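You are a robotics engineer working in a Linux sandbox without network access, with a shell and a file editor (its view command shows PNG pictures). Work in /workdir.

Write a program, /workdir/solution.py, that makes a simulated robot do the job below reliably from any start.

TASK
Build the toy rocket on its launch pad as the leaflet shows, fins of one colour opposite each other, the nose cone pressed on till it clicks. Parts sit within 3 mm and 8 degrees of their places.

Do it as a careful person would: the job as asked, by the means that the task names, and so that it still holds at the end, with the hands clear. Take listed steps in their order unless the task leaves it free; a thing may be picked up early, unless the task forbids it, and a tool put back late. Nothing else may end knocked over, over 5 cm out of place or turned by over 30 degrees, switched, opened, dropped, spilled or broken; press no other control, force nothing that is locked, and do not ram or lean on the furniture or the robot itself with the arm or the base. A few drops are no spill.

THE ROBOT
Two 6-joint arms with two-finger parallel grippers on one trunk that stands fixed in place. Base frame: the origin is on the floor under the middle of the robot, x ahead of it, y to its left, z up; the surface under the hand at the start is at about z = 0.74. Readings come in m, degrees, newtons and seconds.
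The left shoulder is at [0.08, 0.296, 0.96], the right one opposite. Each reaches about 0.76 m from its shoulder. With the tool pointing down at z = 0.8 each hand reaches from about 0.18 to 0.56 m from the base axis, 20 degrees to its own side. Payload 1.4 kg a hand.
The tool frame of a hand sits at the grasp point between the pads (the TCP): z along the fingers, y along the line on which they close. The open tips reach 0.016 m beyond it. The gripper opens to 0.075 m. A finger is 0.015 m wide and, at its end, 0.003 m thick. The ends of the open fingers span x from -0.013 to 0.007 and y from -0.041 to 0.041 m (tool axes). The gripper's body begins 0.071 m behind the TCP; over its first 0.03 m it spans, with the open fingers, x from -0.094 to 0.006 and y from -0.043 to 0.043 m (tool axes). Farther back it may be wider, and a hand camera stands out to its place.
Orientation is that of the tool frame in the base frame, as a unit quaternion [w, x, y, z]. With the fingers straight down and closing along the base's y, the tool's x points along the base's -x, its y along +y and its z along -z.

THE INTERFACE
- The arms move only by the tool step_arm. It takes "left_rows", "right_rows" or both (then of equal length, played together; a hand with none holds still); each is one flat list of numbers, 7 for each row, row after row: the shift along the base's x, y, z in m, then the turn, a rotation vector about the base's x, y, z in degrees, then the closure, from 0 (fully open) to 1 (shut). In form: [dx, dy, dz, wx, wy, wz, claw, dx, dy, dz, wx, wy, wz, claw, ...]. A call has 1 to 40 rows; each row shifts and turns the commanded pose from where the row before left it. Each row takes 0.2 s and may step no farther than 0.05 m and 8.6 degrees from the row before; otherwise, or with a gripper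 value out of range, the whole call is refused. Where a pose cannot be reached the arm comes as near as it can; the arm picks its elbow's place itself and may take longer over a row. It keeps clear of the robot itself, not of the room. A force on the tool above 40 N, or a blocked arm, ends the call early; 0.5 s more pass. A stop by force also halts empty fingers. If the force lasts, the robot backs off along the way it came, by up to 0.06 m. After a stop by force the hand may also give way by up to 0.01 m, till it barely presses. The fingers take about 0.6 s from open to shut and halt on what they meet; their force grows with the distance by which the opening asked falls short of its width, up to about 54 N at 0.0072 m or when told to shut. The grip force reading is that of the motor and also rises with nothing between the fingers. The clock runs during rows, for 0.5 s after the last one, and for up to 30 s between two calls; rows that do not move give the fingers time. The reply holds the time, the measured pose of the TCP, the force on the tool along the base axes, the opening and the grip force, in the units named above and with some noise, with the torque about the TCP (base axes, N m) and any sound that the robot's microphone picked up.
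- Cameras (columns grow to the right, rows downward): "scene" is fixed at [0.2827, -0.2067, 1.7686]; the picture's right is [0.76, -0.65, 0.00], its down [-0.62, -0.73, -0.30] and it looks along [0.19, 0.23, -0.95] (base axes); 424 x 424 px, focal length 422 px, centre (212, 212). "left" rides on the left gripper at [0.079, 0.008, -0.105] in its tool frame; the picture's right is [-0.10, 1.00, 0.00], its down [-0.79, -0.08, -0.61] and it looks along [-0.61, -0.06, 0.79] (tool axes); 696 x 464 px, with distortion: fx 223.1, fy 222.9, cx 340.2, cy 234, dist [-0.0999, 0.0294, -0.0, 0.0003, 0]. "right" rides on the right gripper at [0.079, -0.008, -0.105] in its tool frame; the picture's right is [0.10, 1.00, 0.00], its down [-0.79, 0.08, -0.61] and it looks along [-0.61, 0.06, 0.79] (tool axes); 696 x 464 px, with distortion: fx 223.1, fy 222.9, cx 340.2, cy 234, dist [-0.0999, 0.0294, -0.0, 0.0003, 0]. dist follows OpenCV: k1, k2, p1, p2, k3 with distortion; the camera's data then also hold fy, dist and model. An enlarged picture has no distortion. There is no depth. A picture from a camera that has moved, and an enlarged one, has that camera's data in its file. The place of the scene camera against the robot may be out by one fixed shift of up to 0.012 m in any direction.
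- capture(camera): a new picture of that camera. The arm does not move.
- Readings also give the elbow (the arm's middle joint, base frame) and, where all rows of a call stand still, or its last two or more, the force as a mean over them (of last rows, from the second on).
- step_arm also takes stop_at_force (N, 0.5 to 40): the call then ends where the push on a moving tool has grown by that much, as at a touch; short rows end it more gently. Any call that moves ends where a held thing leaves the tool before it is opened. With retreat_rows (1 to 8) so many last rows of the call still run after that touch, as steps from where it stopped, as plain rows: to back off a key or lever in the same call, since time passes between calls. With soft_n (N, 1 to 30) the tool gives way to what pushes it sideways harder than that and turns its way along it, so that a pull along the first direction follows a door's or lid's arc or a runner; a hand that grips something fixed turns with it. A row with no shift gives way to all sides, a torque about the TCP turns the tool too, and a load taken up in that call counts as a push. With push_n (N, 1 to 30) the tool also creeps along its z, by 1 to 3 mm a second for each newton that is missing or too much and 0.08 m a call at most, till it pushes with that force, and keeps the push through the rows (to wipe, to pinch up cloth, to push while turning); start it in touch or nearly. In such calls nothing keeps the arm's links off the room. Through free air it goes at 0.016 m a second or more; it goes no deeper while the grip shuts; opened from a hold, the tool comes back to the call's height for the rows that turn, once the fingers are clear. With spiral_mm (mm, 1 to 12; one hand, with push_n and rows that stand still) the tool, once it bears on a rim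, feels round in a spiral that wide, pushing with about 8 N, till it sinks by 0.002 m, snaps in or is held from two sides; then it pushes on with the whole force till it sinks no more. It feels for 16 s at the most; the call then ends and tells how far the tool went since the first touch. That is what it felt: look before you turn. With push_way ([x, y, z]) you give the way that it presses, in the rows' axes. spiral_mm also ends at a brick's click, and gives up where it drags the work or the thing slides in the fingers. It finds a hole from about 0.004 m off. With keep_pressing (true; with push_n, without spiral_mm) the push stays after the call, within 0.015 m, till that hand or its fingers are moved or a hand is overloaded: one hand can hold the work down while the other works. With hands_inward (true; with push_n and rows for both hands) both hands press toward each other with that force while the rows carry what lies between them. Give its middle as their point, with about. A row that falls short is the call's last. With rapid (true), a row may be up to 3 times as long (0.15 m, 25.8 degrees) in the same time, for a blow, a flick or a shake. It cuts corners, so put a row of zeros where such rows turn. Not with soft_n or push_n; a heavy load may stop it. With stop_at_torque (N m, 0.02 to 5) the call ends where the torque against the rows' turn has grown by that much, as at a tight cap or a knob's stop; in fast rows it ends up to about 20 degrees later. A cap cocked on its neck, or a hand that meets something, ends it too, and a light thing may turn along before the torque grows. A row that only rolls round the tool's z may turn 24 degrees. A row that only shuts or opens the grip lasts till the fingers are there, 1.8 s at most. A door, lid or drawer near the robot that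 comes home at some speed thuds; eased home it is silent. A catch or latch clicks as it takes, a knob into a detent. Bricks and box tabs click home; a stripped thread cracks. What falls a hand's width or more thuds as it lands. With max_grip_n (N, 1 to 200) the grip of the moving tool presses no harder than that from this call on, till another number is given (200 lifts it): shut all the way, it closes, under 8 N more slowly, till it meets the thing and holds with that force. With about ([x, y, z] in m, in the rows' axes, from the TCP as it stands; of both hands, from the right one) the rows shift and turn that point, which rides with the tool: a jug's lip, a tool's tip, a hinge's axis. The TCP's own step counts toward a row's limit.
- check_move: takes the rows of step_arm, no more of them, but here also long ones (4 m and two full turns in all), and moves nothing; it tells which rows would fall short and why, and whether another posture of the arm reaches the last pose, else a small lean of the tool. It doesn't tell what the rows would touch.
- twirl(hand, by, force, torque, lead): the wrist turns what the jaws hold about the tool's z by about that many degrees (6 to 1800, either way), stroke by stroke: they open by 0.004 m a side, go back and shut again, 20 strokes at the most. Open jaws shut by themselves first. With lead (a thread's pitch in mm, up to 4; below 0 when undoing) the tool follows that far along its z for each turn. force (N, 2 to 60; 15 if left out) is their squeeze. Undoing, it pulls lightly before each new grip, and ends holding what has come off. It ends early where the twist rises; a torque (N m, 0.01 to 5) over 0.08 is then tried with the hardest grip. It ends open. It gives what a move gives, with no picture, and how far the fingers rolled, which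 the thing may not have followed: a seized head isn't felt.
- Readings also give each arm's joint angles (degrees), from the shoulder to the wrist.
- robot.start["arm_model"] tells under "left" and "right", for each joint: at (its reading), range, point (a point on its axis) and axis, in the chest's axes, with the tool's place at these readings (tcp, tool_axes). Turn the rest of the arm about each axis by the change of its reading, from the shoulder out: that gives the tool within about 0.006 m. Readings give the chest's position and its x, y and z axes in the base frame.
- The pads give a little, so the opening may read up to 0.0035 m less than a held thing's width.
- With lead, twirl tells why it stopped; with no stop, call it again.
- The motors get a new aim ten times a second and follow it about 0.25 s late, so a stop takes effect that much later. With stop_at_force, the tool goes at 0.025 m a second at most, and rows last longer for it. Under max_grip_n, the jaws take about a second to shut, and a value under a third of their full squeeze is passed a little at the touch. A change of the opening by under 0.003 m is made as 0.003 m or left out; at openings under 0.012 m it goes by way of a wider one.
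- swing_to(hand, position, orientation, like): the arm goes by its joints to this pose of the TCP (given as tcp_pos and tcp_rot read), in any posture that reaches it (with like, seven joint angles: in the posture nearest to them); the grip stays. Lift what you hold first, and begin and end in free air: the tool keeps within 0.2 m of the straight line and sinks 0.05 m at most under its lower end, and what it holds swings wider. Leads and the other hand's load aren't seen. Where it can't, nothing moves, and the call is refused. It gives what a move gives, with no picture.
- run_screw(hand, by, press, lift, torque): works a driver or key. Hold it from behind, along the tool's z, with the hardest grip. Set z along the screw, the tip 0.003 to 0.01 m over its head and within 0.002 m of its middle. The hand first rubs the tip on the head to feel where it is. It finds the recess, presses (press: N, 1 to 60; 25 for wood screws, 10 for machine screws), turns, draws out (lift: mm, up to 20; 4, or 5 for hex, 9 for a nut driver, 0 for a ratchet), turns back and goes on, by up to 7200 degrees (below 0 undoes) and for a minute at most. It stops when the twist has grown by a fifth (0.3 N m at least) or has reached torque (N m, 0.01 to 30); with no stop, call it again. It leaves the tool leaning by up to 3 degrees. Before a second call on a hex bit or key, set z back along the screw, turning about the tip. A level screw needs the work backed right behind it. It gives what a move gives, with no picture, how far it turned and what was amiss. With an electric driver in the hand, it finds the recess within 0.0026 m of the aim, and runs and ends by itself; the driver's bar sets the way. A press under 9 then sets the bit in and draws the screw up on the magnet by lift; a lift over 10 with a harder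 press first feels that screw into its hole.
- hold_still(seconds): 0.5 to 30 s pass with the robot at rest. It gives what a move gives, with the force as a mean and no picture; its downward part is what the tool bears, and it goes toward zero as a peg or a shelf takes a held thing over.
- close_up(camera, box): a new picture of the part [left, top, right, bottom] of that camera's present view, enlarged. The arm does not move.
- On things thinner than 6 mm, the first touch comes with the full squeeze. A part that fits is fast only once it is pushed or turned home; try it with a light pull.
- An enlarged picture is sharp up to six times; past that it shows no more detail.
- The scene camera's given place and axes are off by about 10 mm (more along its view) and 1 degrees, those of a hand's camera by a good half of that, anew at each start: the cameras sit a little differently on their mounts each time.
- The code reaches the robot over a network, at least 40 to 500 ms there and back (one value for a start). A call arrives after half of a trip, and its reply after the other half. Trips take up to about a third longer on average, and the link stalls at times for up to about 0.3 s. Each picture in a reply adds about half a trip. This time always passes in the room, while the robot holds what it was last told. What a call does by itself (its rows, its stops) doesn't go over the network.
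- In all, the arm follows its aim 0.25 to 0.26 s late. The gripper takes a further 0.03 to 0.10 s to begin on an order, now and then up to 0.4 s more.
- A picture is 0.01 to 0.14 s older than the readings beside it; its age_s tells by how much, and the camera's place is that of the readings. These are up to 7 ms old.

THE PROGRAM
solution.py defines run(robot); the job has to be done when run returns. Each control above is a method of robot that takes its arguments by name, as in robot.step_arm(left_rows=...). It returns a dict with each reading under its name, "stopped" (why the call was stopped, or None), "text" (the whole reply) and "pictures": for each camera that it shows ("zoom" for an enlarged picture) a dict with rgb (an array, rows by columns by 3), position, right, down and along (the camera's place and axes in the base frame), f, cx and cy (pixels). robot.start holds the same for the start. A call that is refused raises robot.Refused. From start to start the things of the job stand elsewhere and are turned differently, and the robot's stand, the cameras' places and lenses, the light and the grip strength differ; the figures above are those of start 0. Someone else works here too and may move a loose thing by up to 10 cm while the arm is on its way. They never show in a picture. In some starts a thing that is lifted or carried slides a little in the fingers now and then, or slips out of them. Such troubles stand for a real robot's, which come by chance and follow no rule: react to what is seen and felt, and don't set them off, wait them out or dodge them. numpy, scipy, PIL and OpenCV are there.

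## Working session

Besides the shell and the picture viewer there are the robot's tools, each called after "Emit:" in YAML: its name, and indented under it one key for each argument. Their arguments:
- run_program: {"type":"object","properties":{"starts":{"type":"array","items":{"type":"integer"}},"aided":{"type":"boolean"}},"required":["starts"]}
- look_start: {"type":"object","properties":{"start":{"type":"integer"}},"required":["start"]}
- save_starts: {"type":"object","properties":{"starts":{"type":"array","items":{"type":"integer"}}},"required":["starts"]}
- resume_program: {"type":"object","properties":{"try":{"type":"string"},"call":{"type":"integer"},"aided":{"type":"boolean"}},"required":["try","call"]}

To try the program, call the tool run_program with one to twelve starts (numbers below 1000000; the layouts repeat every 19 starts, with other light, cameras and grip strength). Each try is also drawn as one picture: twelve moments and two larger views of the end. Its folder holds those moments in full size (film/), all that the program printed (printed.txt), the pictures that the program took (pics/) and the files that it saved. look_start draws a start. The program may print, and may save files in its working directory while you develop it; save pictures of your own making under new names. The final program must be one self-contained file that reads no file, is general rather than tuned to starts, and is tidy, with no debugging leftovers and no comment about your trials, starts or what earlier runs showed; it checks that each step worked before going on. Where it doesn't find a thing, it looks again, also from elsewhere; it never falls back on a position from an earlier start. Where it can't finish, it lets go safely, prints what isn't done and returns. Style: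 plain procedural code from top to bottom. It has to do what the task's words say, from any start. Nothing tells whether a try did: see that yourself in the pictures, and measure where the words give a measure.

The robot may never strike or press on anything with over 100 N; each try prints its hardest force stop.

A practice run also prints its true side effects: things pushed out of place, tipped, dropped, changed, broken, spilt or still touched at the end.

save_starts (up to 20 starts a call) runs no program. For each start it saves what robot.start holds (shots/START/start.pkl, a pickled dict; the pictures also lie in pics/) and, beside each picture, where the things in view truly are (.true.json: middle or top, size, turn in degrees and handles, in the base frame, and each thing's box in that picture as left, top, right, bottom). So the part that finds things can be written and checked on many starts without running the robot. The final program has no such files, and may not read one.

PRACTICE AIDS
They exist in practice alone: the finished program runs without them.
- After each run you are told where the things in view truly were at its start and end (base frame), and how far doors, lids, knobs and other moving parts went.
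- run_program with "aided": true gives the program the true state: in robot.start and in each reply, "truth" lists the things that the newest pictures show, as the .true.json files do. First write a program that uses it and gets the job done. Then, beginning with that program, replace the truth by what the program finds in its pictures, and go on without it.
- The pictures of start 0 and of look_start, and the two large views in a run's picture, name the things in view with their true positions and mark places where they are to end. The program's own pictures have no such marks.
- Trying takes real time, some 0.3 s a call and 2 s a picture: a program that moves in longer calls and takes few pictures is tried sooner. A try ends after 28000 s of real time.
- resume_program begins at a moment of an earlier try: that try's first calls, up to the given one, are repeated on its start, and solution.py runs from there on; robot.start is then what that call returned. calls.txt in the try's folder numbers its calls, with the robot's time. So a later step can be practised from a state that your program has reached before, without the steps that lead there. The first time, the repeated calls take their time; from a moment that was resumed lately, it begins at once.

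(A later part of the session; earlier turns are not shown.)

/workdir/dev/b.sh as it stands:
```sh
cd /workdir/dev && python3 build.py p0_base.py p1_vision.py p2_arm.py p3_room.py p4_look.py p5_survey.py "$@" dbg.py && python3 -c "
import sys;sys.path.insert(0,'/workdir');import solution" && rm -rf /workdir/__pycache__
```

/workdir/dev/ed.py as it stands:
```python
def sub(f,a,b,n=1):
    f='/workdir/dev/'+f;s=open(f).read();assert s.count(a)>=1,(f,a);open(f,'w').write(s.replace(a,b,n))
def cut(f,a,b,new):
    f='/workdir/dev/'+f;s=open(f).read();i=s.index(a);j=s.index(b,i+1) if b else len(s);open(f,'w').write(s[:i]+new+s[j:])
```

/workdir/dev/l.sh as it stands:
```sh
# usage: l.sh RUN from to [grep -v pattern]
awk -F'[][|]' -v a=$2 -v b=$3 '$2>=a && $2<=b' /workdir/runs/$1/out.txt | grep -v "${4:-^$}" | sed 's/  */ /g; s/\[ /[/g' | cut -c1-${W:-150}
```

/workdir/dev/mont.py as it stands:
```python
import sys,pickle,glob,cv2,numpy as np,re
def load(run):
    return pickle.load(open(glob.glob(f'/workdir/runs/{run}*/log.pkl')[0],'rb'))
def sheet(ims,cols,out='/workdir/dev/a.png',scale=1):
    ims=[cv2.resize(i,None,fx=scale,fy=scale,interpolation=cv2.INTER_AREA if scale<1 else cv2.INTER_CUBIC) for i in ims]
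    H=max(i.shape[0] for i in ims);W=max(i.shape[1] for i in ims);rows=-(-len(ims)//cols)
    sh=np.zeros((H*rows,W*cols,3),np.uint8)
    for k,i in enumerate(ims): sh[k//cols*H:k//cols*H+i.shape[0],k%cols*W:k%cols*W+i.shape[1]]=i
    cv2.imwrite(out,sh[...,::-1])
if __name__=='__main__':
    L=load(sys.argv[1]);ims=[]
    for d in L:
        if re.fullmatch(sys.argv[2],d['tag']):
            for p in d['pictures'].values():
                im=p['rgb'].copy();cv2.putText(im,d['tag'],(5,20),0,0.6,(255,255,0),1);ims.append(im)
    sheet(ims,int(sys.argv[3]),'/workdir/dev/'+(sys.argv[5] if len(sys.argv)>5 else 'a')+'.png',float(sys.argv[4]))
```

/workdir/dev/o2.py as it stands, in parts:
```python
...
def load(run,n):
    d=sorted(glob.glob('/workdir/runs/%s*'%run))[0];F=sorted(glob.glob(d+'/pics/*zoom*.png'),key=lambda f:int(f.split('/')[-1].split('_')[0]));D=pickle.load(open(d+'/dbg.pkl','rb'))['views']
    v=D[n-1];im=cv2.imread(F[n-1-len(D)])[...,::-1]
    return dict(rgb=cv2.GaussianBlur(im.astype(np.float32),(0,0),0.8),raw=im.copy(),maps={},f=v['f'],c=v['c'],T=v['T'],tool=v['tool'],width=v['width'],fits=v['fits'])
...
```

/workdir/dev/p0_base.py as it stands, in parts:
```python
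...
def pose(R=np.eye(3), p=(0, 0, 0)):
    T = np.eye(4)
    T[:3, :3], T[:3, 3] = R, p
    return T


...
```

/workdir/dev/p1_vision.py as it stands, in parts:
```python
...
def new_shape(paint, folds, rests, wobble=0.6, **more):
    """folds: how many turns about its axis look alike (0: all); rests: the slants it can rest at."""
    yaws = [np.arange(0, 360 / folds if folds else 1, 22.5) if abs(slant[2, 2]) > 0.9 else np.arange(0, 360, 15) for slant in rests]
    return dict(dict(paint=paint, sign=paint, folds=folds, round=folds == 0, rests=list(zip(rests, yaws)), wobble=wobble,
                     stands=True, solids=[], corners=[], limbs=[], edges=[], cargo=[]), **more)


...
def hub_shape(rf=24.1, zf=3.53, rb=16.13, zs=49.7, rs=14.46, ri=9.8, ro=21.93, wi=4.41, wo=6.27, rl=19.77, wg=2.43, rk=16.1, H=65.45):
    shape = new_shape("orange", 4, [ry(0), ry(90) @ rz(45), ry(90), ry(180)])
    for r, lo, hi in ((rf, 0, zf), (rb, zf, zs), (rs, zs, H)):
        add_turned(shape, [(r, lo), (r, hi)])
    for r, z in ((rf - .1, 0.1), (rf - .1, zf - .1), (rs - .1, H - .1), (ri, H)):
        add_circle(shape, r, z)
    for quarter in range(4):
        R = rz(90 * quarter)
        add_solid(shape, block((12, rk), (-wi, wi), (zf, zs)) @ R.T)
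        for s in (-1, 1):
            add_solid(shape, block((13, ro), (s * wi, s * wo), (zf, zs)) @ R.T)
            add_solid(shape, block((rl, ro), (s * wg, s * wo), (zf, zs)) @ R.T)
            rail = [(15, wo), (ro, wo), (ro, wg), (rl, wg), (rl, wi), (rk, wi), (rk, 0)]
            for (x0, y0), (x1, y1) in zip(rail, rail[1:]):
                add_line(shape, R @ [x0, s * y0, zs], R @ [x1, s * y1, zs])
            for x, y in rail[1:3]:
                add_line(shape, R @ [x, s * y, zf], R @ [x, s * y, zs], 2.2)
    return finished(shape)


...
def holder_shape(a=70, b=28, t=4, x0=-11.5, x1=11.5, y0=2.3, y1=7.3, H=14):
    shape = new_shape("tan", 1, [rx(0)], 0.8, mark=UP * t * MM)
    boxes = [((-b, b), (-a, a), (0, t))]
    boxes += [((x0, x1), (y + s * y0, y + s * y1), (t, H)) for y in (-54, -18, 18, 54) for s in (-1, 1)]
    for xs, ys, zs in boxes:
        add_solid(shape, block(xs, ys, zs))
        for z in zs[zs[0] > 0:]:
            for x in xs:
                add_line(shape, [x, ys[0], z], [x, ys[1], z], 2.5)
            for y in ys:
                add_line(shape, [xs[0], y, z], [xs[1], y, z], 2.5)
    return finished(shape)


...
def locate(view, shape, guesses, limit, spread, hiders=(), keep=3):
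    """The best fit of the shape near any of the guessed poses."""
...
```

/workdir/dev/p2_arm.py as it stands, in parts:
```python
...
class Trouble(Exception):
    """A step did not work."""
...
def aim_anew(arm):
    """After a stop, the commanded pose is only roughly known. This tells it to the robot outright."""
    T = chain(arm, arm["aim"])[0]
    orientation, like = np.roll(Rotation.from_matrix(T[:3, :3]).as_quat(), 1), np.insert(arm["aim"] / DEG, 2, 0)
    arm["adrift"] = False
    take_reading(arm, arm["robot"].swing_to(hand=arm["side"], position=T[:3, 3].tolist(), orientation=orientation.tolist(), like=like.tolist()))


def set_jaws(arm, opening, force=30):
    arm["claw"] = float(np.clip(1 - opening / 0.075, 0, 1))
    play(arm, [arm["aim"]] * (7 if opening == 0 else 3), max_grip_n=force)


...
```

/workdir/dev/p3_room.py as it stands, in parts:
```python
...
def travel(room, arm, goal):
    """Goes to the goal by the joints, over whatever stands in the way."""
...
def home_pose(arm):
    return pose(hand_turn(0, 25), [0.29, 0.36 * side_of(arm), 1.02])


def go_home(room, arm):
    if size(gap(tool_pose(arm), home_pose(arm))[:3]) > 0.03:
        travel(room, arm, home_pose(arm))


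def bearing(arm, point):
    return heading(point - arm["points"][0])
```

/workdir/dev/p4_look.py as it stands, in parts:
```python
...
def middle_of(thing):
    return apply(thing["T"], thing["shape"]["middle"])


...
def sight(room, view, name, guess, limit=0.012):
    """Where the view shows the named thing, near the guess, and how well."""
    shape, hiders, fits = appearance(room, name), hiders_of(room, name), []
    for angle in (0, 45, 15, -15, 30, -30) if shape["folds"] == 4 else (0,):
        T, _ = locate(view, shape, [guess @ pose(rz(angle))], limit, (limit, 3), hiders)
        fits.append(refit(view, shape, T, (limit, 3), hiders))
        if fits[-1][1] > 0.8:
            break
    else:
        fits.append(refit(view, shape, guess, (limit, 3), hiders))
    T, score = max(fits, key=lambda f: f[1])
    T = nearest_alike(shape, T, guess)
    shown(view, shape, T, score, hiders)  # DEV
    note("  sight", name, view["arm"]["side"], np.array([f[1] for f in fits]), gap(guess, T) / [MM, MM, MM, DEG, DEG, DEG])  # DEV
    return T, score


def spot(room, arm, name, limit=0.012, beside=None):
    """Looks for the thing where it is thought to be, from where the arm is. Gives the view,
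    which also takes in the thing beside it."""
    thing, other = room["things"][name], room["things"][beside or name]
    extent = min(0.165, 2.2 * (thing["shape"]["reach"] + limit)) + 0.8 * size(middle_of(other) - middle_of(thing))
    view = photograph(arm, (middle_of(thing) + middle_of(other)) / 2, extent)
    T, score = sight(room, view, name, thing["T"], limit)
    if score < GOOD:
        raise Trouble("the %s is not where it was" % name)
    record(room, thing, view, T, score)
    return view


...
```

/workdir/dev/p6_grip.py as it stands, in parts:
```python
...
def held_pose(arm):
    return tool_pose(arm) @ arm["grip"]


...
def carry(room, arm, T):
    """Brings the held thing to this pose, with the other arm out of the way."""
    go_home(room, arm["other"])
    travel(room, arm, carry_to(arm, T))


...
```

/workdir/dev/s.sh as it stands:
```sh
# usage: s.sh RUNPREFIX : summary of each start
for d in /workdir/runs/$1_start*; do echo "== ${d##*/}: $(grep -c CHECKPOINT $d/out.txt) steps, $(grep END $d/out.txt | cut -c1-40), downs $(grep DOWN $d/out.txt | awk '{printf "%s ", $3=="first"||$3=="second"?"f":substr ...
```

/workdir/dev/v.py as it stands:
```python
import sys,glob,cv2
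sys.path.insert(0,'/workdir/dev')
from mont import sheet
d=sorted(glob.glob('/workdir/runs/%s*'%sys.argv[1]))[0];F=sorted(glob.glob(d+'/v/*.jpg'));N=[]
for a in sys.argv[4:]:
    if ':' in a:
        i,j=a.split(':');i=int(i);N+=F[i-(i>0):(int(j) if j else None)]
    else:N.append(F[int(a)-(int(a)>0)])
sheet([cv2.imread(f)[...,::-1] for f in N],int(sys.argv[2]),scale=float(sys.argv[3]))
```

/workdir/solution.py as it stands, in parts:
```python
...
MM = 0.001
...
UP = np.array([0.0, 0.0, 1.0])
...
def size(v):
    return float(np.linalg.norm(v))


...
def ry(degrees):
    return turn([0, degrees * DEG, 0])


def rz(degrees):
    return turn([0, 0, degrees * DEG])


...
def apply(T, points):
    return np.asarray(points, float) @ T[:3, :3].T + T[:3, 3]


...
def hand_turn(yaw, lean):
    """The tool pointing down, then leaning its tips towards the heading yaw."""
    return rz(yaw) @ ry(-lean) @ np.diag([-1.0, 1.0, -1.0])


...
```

Emit:
run_program:
  starts: [0]
  aided: true

```text
start 0: the program ran to its end; ended at 30 s after 16 calls; force stops 0; side effects: none; picture: runs/026_start0/film.png
truly, at the start (base frame, m): launch pad middle [0.506, 0.139, 0.791], turned -101.0 degrees; fin hub middle [0.334, 0.049, 0.782], turned 176.0 degrees; yellow rocket fin middle [0.432, -0.074, 0.775], turned 178.0 degrees; blue rocket fin middle [0.431, -0.11, 0.775], turned 178.0 degrees; yellow rocket fin middle [0.43, -0.146, 0.775], turned 178.0 degrees; blue rocket fin middle [0.428, -0.182, 0.775], turned 178.0 degrees; rocket body tube middle [0.505, 0.363, 0.796], turned -22.0 degrees; nose cone middle [0.331, 0.306, 0.769], turned -128.0 degrees; green project board middle [0.426, 0.062, 0.744], turned -92.0 degrees; fin holder middle [0.429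, -0.128, 0.756], turned -92.0 degrees
truly, at the end (base frame, m): launch pad middle [0.506, 0.139, 0.791], turned -101.0 degrees; fin hub middle [0.334, 0.049, 0.782], turned 176.0 degrees; yellow rocket fin middle [0.432, -0.074, 0.775], turned 178.0 degrees; blue rocket fin middle [0.431, -0.11, 0.775], turned 178.0 degrees; yellow rocket fin middle [0.43, -0.146, 0.775], turned 178.0 degrees; blue rocket fin middle [0.428, -0.182, 0.775], turned 178.0 degrees; rocket body tube middle [0.505, 0.363, 0.796], turned -22.0 degrees; nose cone middle [0.331, 0.306, 0.769], turned -128.0 degrees; green project board middle [0.426, 0.062, 0.744], turned -92.0 degrees; fin holder middle [0.429, -0.128, 0.756], turned -92.0 degrees; rocket leaflet middle [0.772, -0.054, 0.873], turned -73.0 degrees
base [-0.26 -0.02 -0.17  0.08 -0.32 -0.3 ]
drift [-1.23 -0.99  1.44 -0.28 -1.43 -0.56]
ight_joint angles: [-24.4, 6.1, 0.0, 100.7, 74.2, 90.3, -23.9]
right_elbow: [0.1041, -0.3201, 1.223]
chest position: [0.0, -0.0, 0.9599]
chest axes: [[1.0, 0.0, 0.0], [0.0, 1.0, 0.0], [0.0, 0.0, 1.0]] [-1.505 -0.733  0.019 -0.18  -1.547 -0.844] [-0.583 -0.871  0.474 -0.863 -1.066 -0.668]
anew [ 0.01  0.01  0.2  -0.29  0.12  0.02]
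base2 [-0.19 -0.37  0.17 -0.01  0.06 -0.02]
0.0202
anew2 [-0.17 -0.33  0.05 -0.04 -0.14 -0.12]
```

```bash
cd /workdir/dev; cat > /tmp/e.py <<'E'
from ed import *
sub('p3_room.py','''        travel(room, arm, home_pose(arm))
''','''        travel(room, arm, home_pose(arm))
    if arm["adrift"]:
        aim_anew(arm)
''')
E
PYTHONPATH=. python3 /tmp/e.py
cat > x_drop.py <<'E'
_thread=thread
DROPS=[0,None,1,None]
def thread(room,arm,base,*a):
    k=DROPS.pop(0) if DROPS else None
    if k is not None and base=='hub' and 'fin' in arm['holds']:
        if k==0:
            c=(middle_of(room['things']['holder'])+middle_of(room['things']['pad']))/2
            carry(room,arm,pose(held_pose(arm)[:3,:3],[c[0]-0.03,c[1],room['floor']+0.06]))
        set_jaws(arm,0.03);set_jaws(arm,0)
        raise Trouble('test drop')
    return _thread(room,arm,base,*a)
E
sh b.sh p6_grip.py p7_fit.py p8_job.py x_drop.py
```

```text
(no output)
```

Emit:
run_program:
  starts: [7,12,14]
  aided: true

```text
start 7: the program ran to its end; ended at 1167 s after 535 calls; force stops 0; side effects: none; picture: runs/027_start7/film.png
truly, at the start (base frame, m): launch pad middle [0.399, 0.008, 0.791], turned -145.0 degrees; fin hub middle [0.274, -0.096, 0.782], turned -24.0 degrees; yellow rocket fin middle [0.359, -0.201, 0.775], turned -178.0 degrees; blue rocket fin middle [0.36, -0.237, 0.775], turned -178.0 degrees; yellow rocket fin middle [0.362, -0.273, 0.775], turned -178.0 degrees; blue rocket fin middle [0.363, -0.309, 0.775], turned -178.0 degrees; rocket body tube middle [0.468, 0.147, 0.796], turned 137.0 degrees; nose cone middle [0.275, 0.216, 0.769], turned 68.0 degrees; fin holder middle [0.359, -0.255, 0.756], turned -88.0 degrees; green project board middle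 [0.343, -0.066, 0.744], turned -88.0 degrees
truly, at the end (base frame, m): launch pad middle [0.399, 0.008, 0.791], turned -145.0 degrees; fin hub middle [0.4, 0.008, 0.796], turned 43.0 degrees; yellow rocket fin middle [0.374, 0.036, 0.789], turned 133.0 degrees; blue rocket fin middle [0.428, 0.033, 0.789], turned 43.0 degrees; yellow rocket fin middle [0.425, -0.02, 0.789], turned -48.0 degrees; blue rocket fin middle [0.371, -0.018, 0.789], turned -138.0 degrees; rocket body tube middle [0.4, 0.008, 0.86], turned 114.0 degrees; nose cone middle [0.4, 0.008, 0.929], turned 134.0 degrees; fin holder middle [0.359, -0.256, 0.756], turned -88.0 degrees; green project board middle [0.343, -0.066, 0.744], turned -88.0 degrees
Trouble: test drop
Trouble: the fingers have missed the second yellow fin
Trouble: test drop
The rocket is built.

start 12: the program ran to its end; ended at 1004 s after 552 calls; force stops 0; side effects: none; picture: runs/027_start12/film.png
truly, at the start (base frame, m): launch pad middle [0.576, 0.037, 0.791], turned -13.0 degrees; fin hub middle [0.403, -0.001, 0.782], turned 102.0 degrees; yellow rocket fin middle [0.441, -0.127, 0.775], turned 179.0 degrees; blue rocket fin middle [0.44, -0.163, 0.775], turned 179.0 degrees; yellow rocket fin middle [0.44, -0.199, 0.775], turned 179.0 degrees; blue rocket fin middle [0.439, -0.235, 0.775], turned 179.0 degrees; rocket body tube middle [0.361, 0.272, 0.796], turned 116.0 degrees; nose cone middle [0.538, 0.31, 0.769], turned 72.0 degrees; green project board middle [0.433, 0.009, 0.744], turned -91.0 degrees; fin holder middle [0.438, -0.181, 0.756], turned -91.0 degrees
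truly, at the end (base frame, m): launch pad middle [0.384, 0.124, 0.791], turned -14.0 degrees; fin hub middle [0.385, 0.124, 0.796], turned 55.0 degrees; yellow rocket fin middle [0.416, 0.102, 0.789], turned -35.0 degrees; blue rocket fin middle [0.407, 0.155, 0.789], turned 55.0 degrees; yellow rocket fin middle [0.354, 0.146, 0.789], turned 145.0 degrees; blue rocket fin middle [0.363, 0.093, 0.789], turned -125.0 degrees; rocket body tube middle [0.385, 0.124, 0.86], turned 85.0 degrees; nose cone middle [0.385, 0.124, 0.929], turned -157.0 degrees; fin holder middle [0.437, -0.182, 0.756], turned -91.0 degrees
Trouble: test drop
Trouble: test drop
The rocket is built.

start 14: the program ran to its end; ended at 1046 s after 566 calls; force stops 0; side effects: none; picture: runs/027_start14/film.png
truly, at the start (base frame, m): launch pad middle [0.525, 0.037, 0.791], turned -162.0 degrees; fin hub middle [0.375, 0.024, 0.782], turned 163.0 degrees; yellow rocket fin middle [0.414, -0.225, 0.775], turned -178.0 degrees; blue rocket fin middle [0.415, -0.261, 0.775], turned -178.0 degrees; yellow rocket fin middle [0.417, -0.297, 0.775], turned -178.0 degrees; blue rocket fin middle [0.418, -0.333, 0.775], turned -178.0 degrees; rocket body tube middle [0.443, 0.211, 0.796], turned -151.0 degrees; nose cone middle [0.314, 0.119, 0.769], turned 25.0 degrees; green project board middle [0.398, -0.089, 0.744], turned -88.0 degrees; fin holder middle [0.414, -0.279, 0.756], turned -88.0 degrees
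truly, at the end (base frame, m): launch pad middle [0.436, 0.107, 0.791], turned -163.0 degrees; fin hub middle [0.437, 0.107, 0.796], turned 46.0 degrees; yellow rocket fin middle [0.464, 0.08, 0.789], turned -44.0 degrees; blue rocket fin middle [0.463, 0.134, 0.789], turned 46.0 degrees; yellow rocket fin middle [0.409, 0.133, 0.789], turned 136.0 degrees; blue rocket fin middle [0.41, 0.079, 0.789], turned -134.0 degrees; rocket body tube middle [0.437, 0.106, 0.86], turned -168.0 degrees; nose cone middle [0.437, 0.106, 0.929], turned 111.0 degrees; fin holder middle [0.414, -0.278, 0.756], turned -88.0 degrees; green project board middle [0.398, -0.089, 0.744], turned -88.0 degrees
Trouble: test drop
Trouble: the holder is not where it was
Trouble: the holder is not where it was
Trouble: test drop
The rocket is built.
```

```bash
cd /workdir/dev; N=12 sh s.sh 027; grep -B7 "missed the second" /workdir/runs/027_start7/out.txt | sed 's/  */ /g' | cut -c1-140; grep -B8 "holder is not" /workdir/runs/027_start14/out.txt | sed 's/  */ /g' | grep -v slack | cut -c1-140; grep -h "at grip" /workdir/runs/027*/out.txt | sed 's/.*at grip//; s/  */ /g' | tr '\n' ';'
```

```text
== 027_start12: 10 steps, [552|183] END 1.03e+03 168, downs h f f f f f t c 
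[140|64] TROUBLE test drop
[237|97] TROUBLE test drop
== 027_start14: 10 steps, [566|185] END 1e+03 182, downs h f f f f t c 
[135|61] TROUBLE test drop
[152|70] TROUBLE the holder is not where it was
[169|79] TROUBLE the holder is not where it was
[265|108] TROUBLE test drop
== 027_start7: 10 steps, [535|175] END 1.09e+03 174, downs h f f f f t c 
[123|63] TROUBLE test drop
[221|90] TROUBLE the fingers have missed the second yellow fin
[256|103] TROUBLE test drop
[211|88] quarters [646. 211.4 269.8 400.2] {2: 'yellow'} [[183, 52, 0], [0, 0, 0], [7, 228, 0], [210, 22, 0]]
[211|88] plan second yellow fin 6.54 right [ 0.404 0.023 -0.914] [26.5 0. 32. ]
[212|88] travel right [ 0.31 -0.121 0.831] routes [11.6] 9.51
[214|89] sight second yellow fin right [0.946] [-1.3 5.5 2.8 -0.8 3.1 0.3]
[216|90] sight second yellow fin right [0.925] [-1.9 -0.4 1.2 0. 1.6 0. ]
[217|90] at grip second yellow fin [-0.477 -0.543 -0.645]
[219|90] width 6.1 of 4 28.3
[221|90] TROUBLE the fingers have missed the second yellow fin
[150|69] first blue fin [ 0.43 -0.275 0.757] err [ 15.4 -14.3 -18. ] tilt 2.54 0 yaw -178 -178 n 0
[150|69] second blue fin [ 0.433 -0.347 0.759] err [ 15.2 -14.3 -16.4] tilt 2.54 0 yaw -178 -178 n 0
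[150|69] floor 43.8 far 0.57535094 cpu 79
[150|69] look from right 0
[150|69] travel right [ 0.416 -0.293 0.864] routes [48.9] 20
[152|70] sight holder right [0.456 0.094] [-11.1 -15.5 10.8 2.1 -2.1 0.7]
[152|70] TROUBLE the holder is not where it was
--
[167|78] first blue fin [ 0.431 -0.276 0.757] err [ 16.2 -14.6 -17.9] tilt 2.51 0 yaw -178 -178 n 0
[167|78] second blue fin [ 0.434 -0.348 0.759] err [ 16. -14.6 -16.3] tilt 2.51 0 yaw -178 -178 n 0
[167|78] floor 44 far 0.57535094 cpu 85
[167|78] look from right 0
[167|78] travel right [ 0.417 -0.294 0.864] routes [48.8] 20
[169|79] sight holder right [0.456 0.098] [-11.6 -14.6 10.9 2. -2. 0.6]
[169|79] TROUBLE the holder is not where it was
 pad [-0.8 0.7 -2.2]; hub [ 0.283 0.577 -0.721]; first yellow fin [-0.069 0.169 0.398]; first yellow fin [-0.112 -0.642 -0.037]; hub [-0.568 0.883 -0.216]; second yellow fin [-0.611 -0.04 -0.44 ]; second yellow fin [-0.497 0.304 -0.608]; hub [-0.116 0.782 -0.985]; first blue fin [0.21 0.085 0.838]; hub [ 0.047 0.82 -0.353]; second blue fin [-0.909 0.288 -0.438]; tube [-0.509 -0.622 0.055]; cone [ 0.475 -0.466 0.234]; cone [-0.348 0.12 -0.65 ]; cone [ 0.219 -0.26 -0.446]; pad [0.7 0.3 1.5]; hub [ 0.39 -0.85 -0.524]; first yellow fin [ 0.619 0.222 -0.036]; first yellow fin [ 0.144 -0.507 -0.212]; hub [-0.193 -0.116 -1.171]; second yellow fin [-0.6 -1.011 -0.169]; second yellow fin [ 0.097 -0.722 0.312]; hub [-0.416 -0.044 -0.891]; first blue fin [-0.242 -0.453 0.68 ]; hub [ 0.051 -0.834 -0.504]; second blue fin [0.074 0.409 0.338]; tube [-0.93 -0.304 -0.9 ]; cone [0.759 0.006 0.332]; cone [-0.01 0.143 -1.131]; cone [ 0.034 0.695 -0.149]; hub [-0.851 -0.391 -0.218]; first yellow fin [0.842 0.457 0.962]; first yellow fin [-0.733 0.05 -0.934]; hub [ 0.591 0.804 -0.064]; second yellow fin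 [-0.477 -0.543 -0.645]; second yellow fin [ 0.981 0.167 -0.041]; second yellow fin [ 0.1 -0.1 -3.7]; second yellow fin [-0.5 -0. -1.4]; hub [ 0.395 -0.281 -0.213]; first blue fin [-0.231 0.274 0.179]; hub [-0.688 -0.784 -0.417]; second blue fin [-0.421 0.143 -0.655]; tube [-0.561 0.176 -0.86 ]; cone [ 0.743 -0.322 0.424]; cone [ 0.469 -0.276 0.559];
```

```bash
cd /workdir/dev; W=150 sh l.sh 027_start14 135 200 "travel\|slack\|>>\|look from\|fin \[" | grep -i "holder\|floor\|moved\|TROU" | head -30;  W=150 sh l.sh 027_start14 0 50 "travel\|slack\|>>\|look from\|fin \[" | grep -i "holder\|floor"; ls /workdir/runs/027_start14/v | wc -l; python3 v.py 027_start14 3 0.6 68 69 70 88 89 90
```

```text
[135|61] TROUBLE test drop
[145|65] search holder left [0.402 -0.24 0.769] 0.752 [0.428 -0.294 0.73 ] 2.6 0.728
[145|65] moved [12.9 -19.9 -13.1] [-0.683 0.496 -0.109]
[150|69] holder [0.428 -0.294 0.738] err [14.4 -14.9 -18. ] tilt 2.54 0 yaw 2.17 -88 n 1
[150|69] floor 43.8 far 0.57535094 cpu 79
[152|70] sight holder right [0.456 0.094] [-11.1 -15.5 10.8 2.1 -2.1 0.7]
[152|70] TROUBLE the holder is not where it was
[162|74] search holder left [0.402 -0.241 0.769] 0.749 [0.429 -0.294 0.73 ] 2.56 0.728
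[167|78] holder [0.429 -0.294 0.738] err [15.2 -15.2 -17.9] tilt 2.51 0 yaw 2.19 -88 n 1
[167|78] floor 44 far 0.57535094 cpu 85
[169|79] sight holder right [0.456 0.098] [-11.6 -14.6 10.9 2. -2. 0.6]
[169|79] TROUBLE the holder is not where it was
[179|83] search holder left [0.404 -0.243 0.769] 0.743 [0.429 -0.295 0.731] 2.55 0.728
[184|87] holder [0.429 -0.294 0.739] err [15.3 -15.4 -17.3] tilt 2.51 0 yaw 2.18 -88 n 1
[184|87] floor 44.2 far 0.57535094 cpu 90.8
[186|88] sight holder right [0.507 0.102] [-11.5 -14.7 10.4 2. -2. 0.7]
[186|88] moved [-11.5 -14.7 10.4] [2. -2. 0.7]
[188|89] sight holder right [0.673 0.659] [-0.7 -2.4 1.3 -1.6 -1.6 -0.5]
[198|93] sight holder right [0.749 0.747] [0.5 0.9 0.3 0.7 2.1 0.2]
[200|94] sight holder right [0.668 0.667] [-0.4 0.2 -0.5 -0.1 1.4 0.2]
[10|7] search holder left [0.297 0.128 0.774] 0.0617 [0.319 0.103 0.775] 2.88 0.774
[11|8] search holder left [0.401 -0.254 0.774] 0.776 [0.42 -0.29 0.746] 0.565 0.745
[18|14] search holder left [0.39 -0.196 0.774] 0.234 [0.412 -0.286 0.744] 0.289 0.744
[19|15] search holder left [0.223 0.194 0.774] 0.0453 [0.24 0.201 0.735] 3.48 0.73
[20|16] search holder left [0.251 0.596 0.774] 0.0167 [0.255 0.584 0.753] 0.616 0.752
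[21|17] search holder left [0.472 0.047 0.774] 0.119 [0.5 0.03 0.753] 1.48 0.752
[28|23] search holder left [0.17 -0.153 0.776] 0.202 [0.166 -0.211 0.756] 0.216 0.756
[29|24] search holder left [0.173 0.068 0.776] 0.136 [0.175 0.07 0.794] 0.888 0.793
[30|25] search holder left [0.32 0.237 0.776] 0.0667 [0.332 0.261 0.748] 0.876 0.747
[31|26] search holder left [0.389 -0.258 0.776] 0.777 [0.396 -0.293 0.749] 0.275 0.749
[39|32] search holder right [0.404 -0.273 0.775] 0.82 [0.423 -0.273 0.749] 0.106 0.749
[43|35] search holder right [0.393 -0.277 0.774] 0.805 [0.412 -0.274 0.749] 0.67 0.748
[47|38] search holder right [0.402 -0.231 0.771] 0.4 [0.413 -0.272 0.745] 0.652 0.744
[48|39] search holder right [0.42 -0.259 0.771] 0.399 [0.413 -0.272 0.745] 0.648 0.744
[49|40] search holder right [0.178 -0.197 0.771] 0.169 [0.187 -0.178 0.788] 0.748 0.787
[50|41] search holder right [0.25 -0.198 0.771] 0.114 [0.217 -0.188 0.735] 10.5 0.727
185
```

View /workdir/dev/a.png

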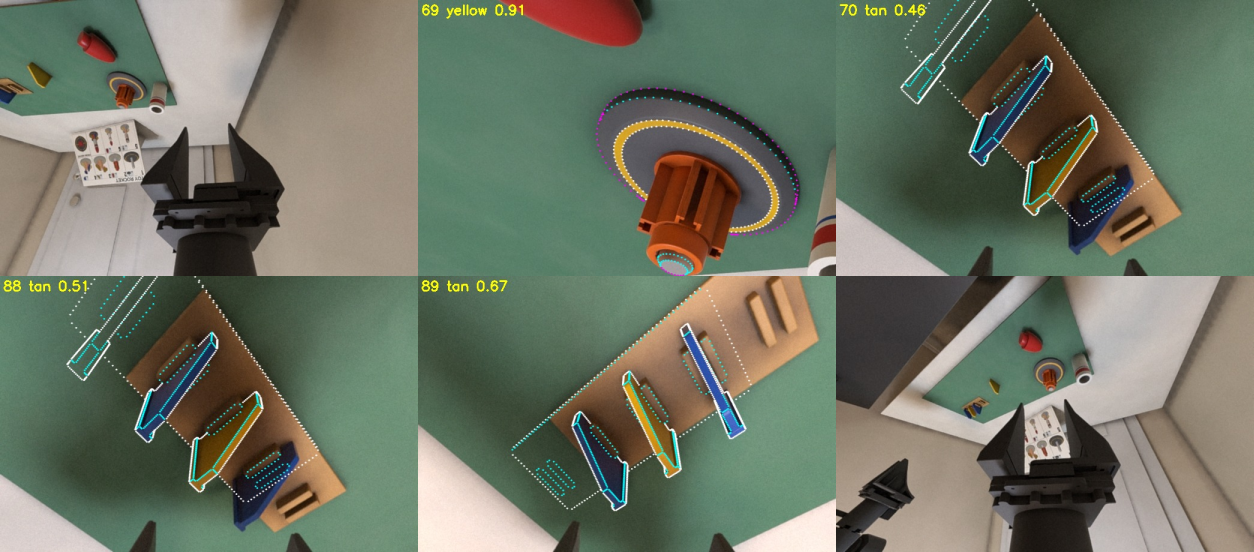

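```bash
cd /workdir/dev; cat > /tmp/e.py <<'E'
from ed import *
sub('p1_vision.py','''    """folds: how many turns about its axis look alike (0: all); rests: the slants it can rest at."""''','''    """folds: how many turns about its axis look alike (0: all); rests: the slants it can rest at;
    decoys: the moves by which a fit is apt to be wrong."""''')
sub('p1_vision.py','stands=True, solids=[],','stands=True, decoys=[], solids=[],')
sub('p1_vision.py','''[ry(0), ry(90) @ rz(45), ry(90), ry(180)])''','''[ry(0), ry(90) @ rz(45), ry(90), ry(180)], decoys=[pose(rz(a)) for a in (45, 15, -15, 30, -30)])''')
sub('p1_vision.py','''0.8, mark=UP * t * MM)''','''0.8, mark=UP * t * MM, decoys=[pose(p=[0, y * MM, 0]) for y in (-36, 36)])''')
sub('p4_look.py','''    for angle in (0, 45, 15, -15, 30, -30) if shape["folds"] == 4 else (0,):
        T, _ = locate(view, shape, [guess @ pose(rz(angle))], limit, (limit, 3), hiders)''','''    for move in [np.eye(4), *shape["decoys"]]:
        T, _ = locate(view, shape, [guess @ move], limit, (limit, 3), hiders)''')
sub('p4_look.py','''    thing, other = room["things"][name], room["things"][beside or name]
''','''    thing, other = room["things"][name], room["things"][beside or name]
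    limit = max([limit] + [0.055 * size(seen[:3, 3]) for _, _, seen, _ in thing["sightings"][-1:]])
''')
sub('p4_look.py','''    """Looks for the thing where it is thought to be, from where the arm is. Gives the view,
    which also takes in the thing beside it."""''','''    """Looks for the thing where it is thought to be, the more widely the farther off it was last seen.
    Gives the view, which also takes in the thing beside it."""''')
E
PYTHONPATH=. python3 /tmp/e.py; sh b.sh p6_grip.py p7_fit.py p8_job.py
cat > /tmp/p.py <<'E'
import sys;sys.path.insert(0,'/workdir')
from solution import *
prof=np.array([(5.3,16),(-5.9,16),(-19.4,0.8),(-26.9,-11.5),(-41.5,-35.3),(5.3,-35.3)])
fin=np.array([(3,0),(44,0),(44,16),(14,45),(3,45)],np.float32)
for lean,x in ((35, 0.0245), (25, 0.0265), (45, 0.0235), (17, 0.029), (10, 0.031)):
  for dx in (0,0.002):
    g=pose(hand_turn(180,lean),[x+dx,0,0.032]);P=(apply(g,np.c_[prof[:,0],0*prof[:,0],prof[:,1]]*MM)/MM)[:,[0,2]].astype(np.float32)
    d=min(-cv2.pointPolygonTest(P,(3.,float(z)),True) for z in range(46))
    print(lean,x+dx,'bead gap %.1f overlap %.0f mm2'%(d,cv2.intersectConvexConvex(cv2.convexHull(P),fin)[0]))
E
python3 /tmp/p.py; python3 - <<'E'
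import pickle
D=pickle.load(open('/workdir/runs/027_start7/dbg.pkl','rb'))
for k,t in D['truth']['yellow rocket fin']:
    if k in(213,217,219,220,221) and t['centre'][1]<-0.03:print(k,t['centre'],t['yaw'],t['tilt'])
E
```

```text
35 0.0245 bead gap 5.2 overlap 369 mm2
35 0.026500000000000003 bead gap 7.2 overlap 338 mm2
25 0.0265 bead gap 4.9 overlap 376 mm2
25 0.028499999999999998 bead gap 6.9 overlap 342 mm2
45 0.0235 bead gap 5.0 overlap 351 mm2
45 0.025500000000000002 bead gap 7.0 overlap 321 mm2
17 0.029 bead gap 5.0 overlap 369 mm2
17 0.031 bead gap 6.9 overlap 331 mm2
10 0.031 bead gap 4.4 overlap 367 mm2
10 0.033 bead gap 6.2 overlap 325 mm2
213 [0.326, -0.122, 0.771] -179.0 0
217 [0.326, -0.122, 0.771] -179.0 0
219 [0.326, -0.122, 0.772] -179.0 2
220 [0.326, -0.123, 0.772] -179.0 0
221 [0.326, -0.123, 0.771] -179.0 0
```

```bash
cd /workdir/dev; sed -i 's/((35, 0.0245), (25, 0.0265), (45, 0.0235), (17, 0.029), (10, 0.031))/((35, 0.026), (25, 0.028), (45, 0.025), (17, 0.0305), (10, 0.033))/' p6_grip.py; sed -i 's/^CAP=.*/CAP=1300/' dbg.py; sh b.sh p6_grip.py p7_fit.py p8_job.py; grep -c x_drop ../solution.py; grep -n "^RESUME\|DROPS" ../solution.py; rm -rf /workdir/runs/01[0-9]*/pics /workdir/runs/00*/pics; df -h /workdir | tail -1
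```

```text
0
2171:RESUME=None
/dev/vda        252G  4.7G   77G   6% /
```

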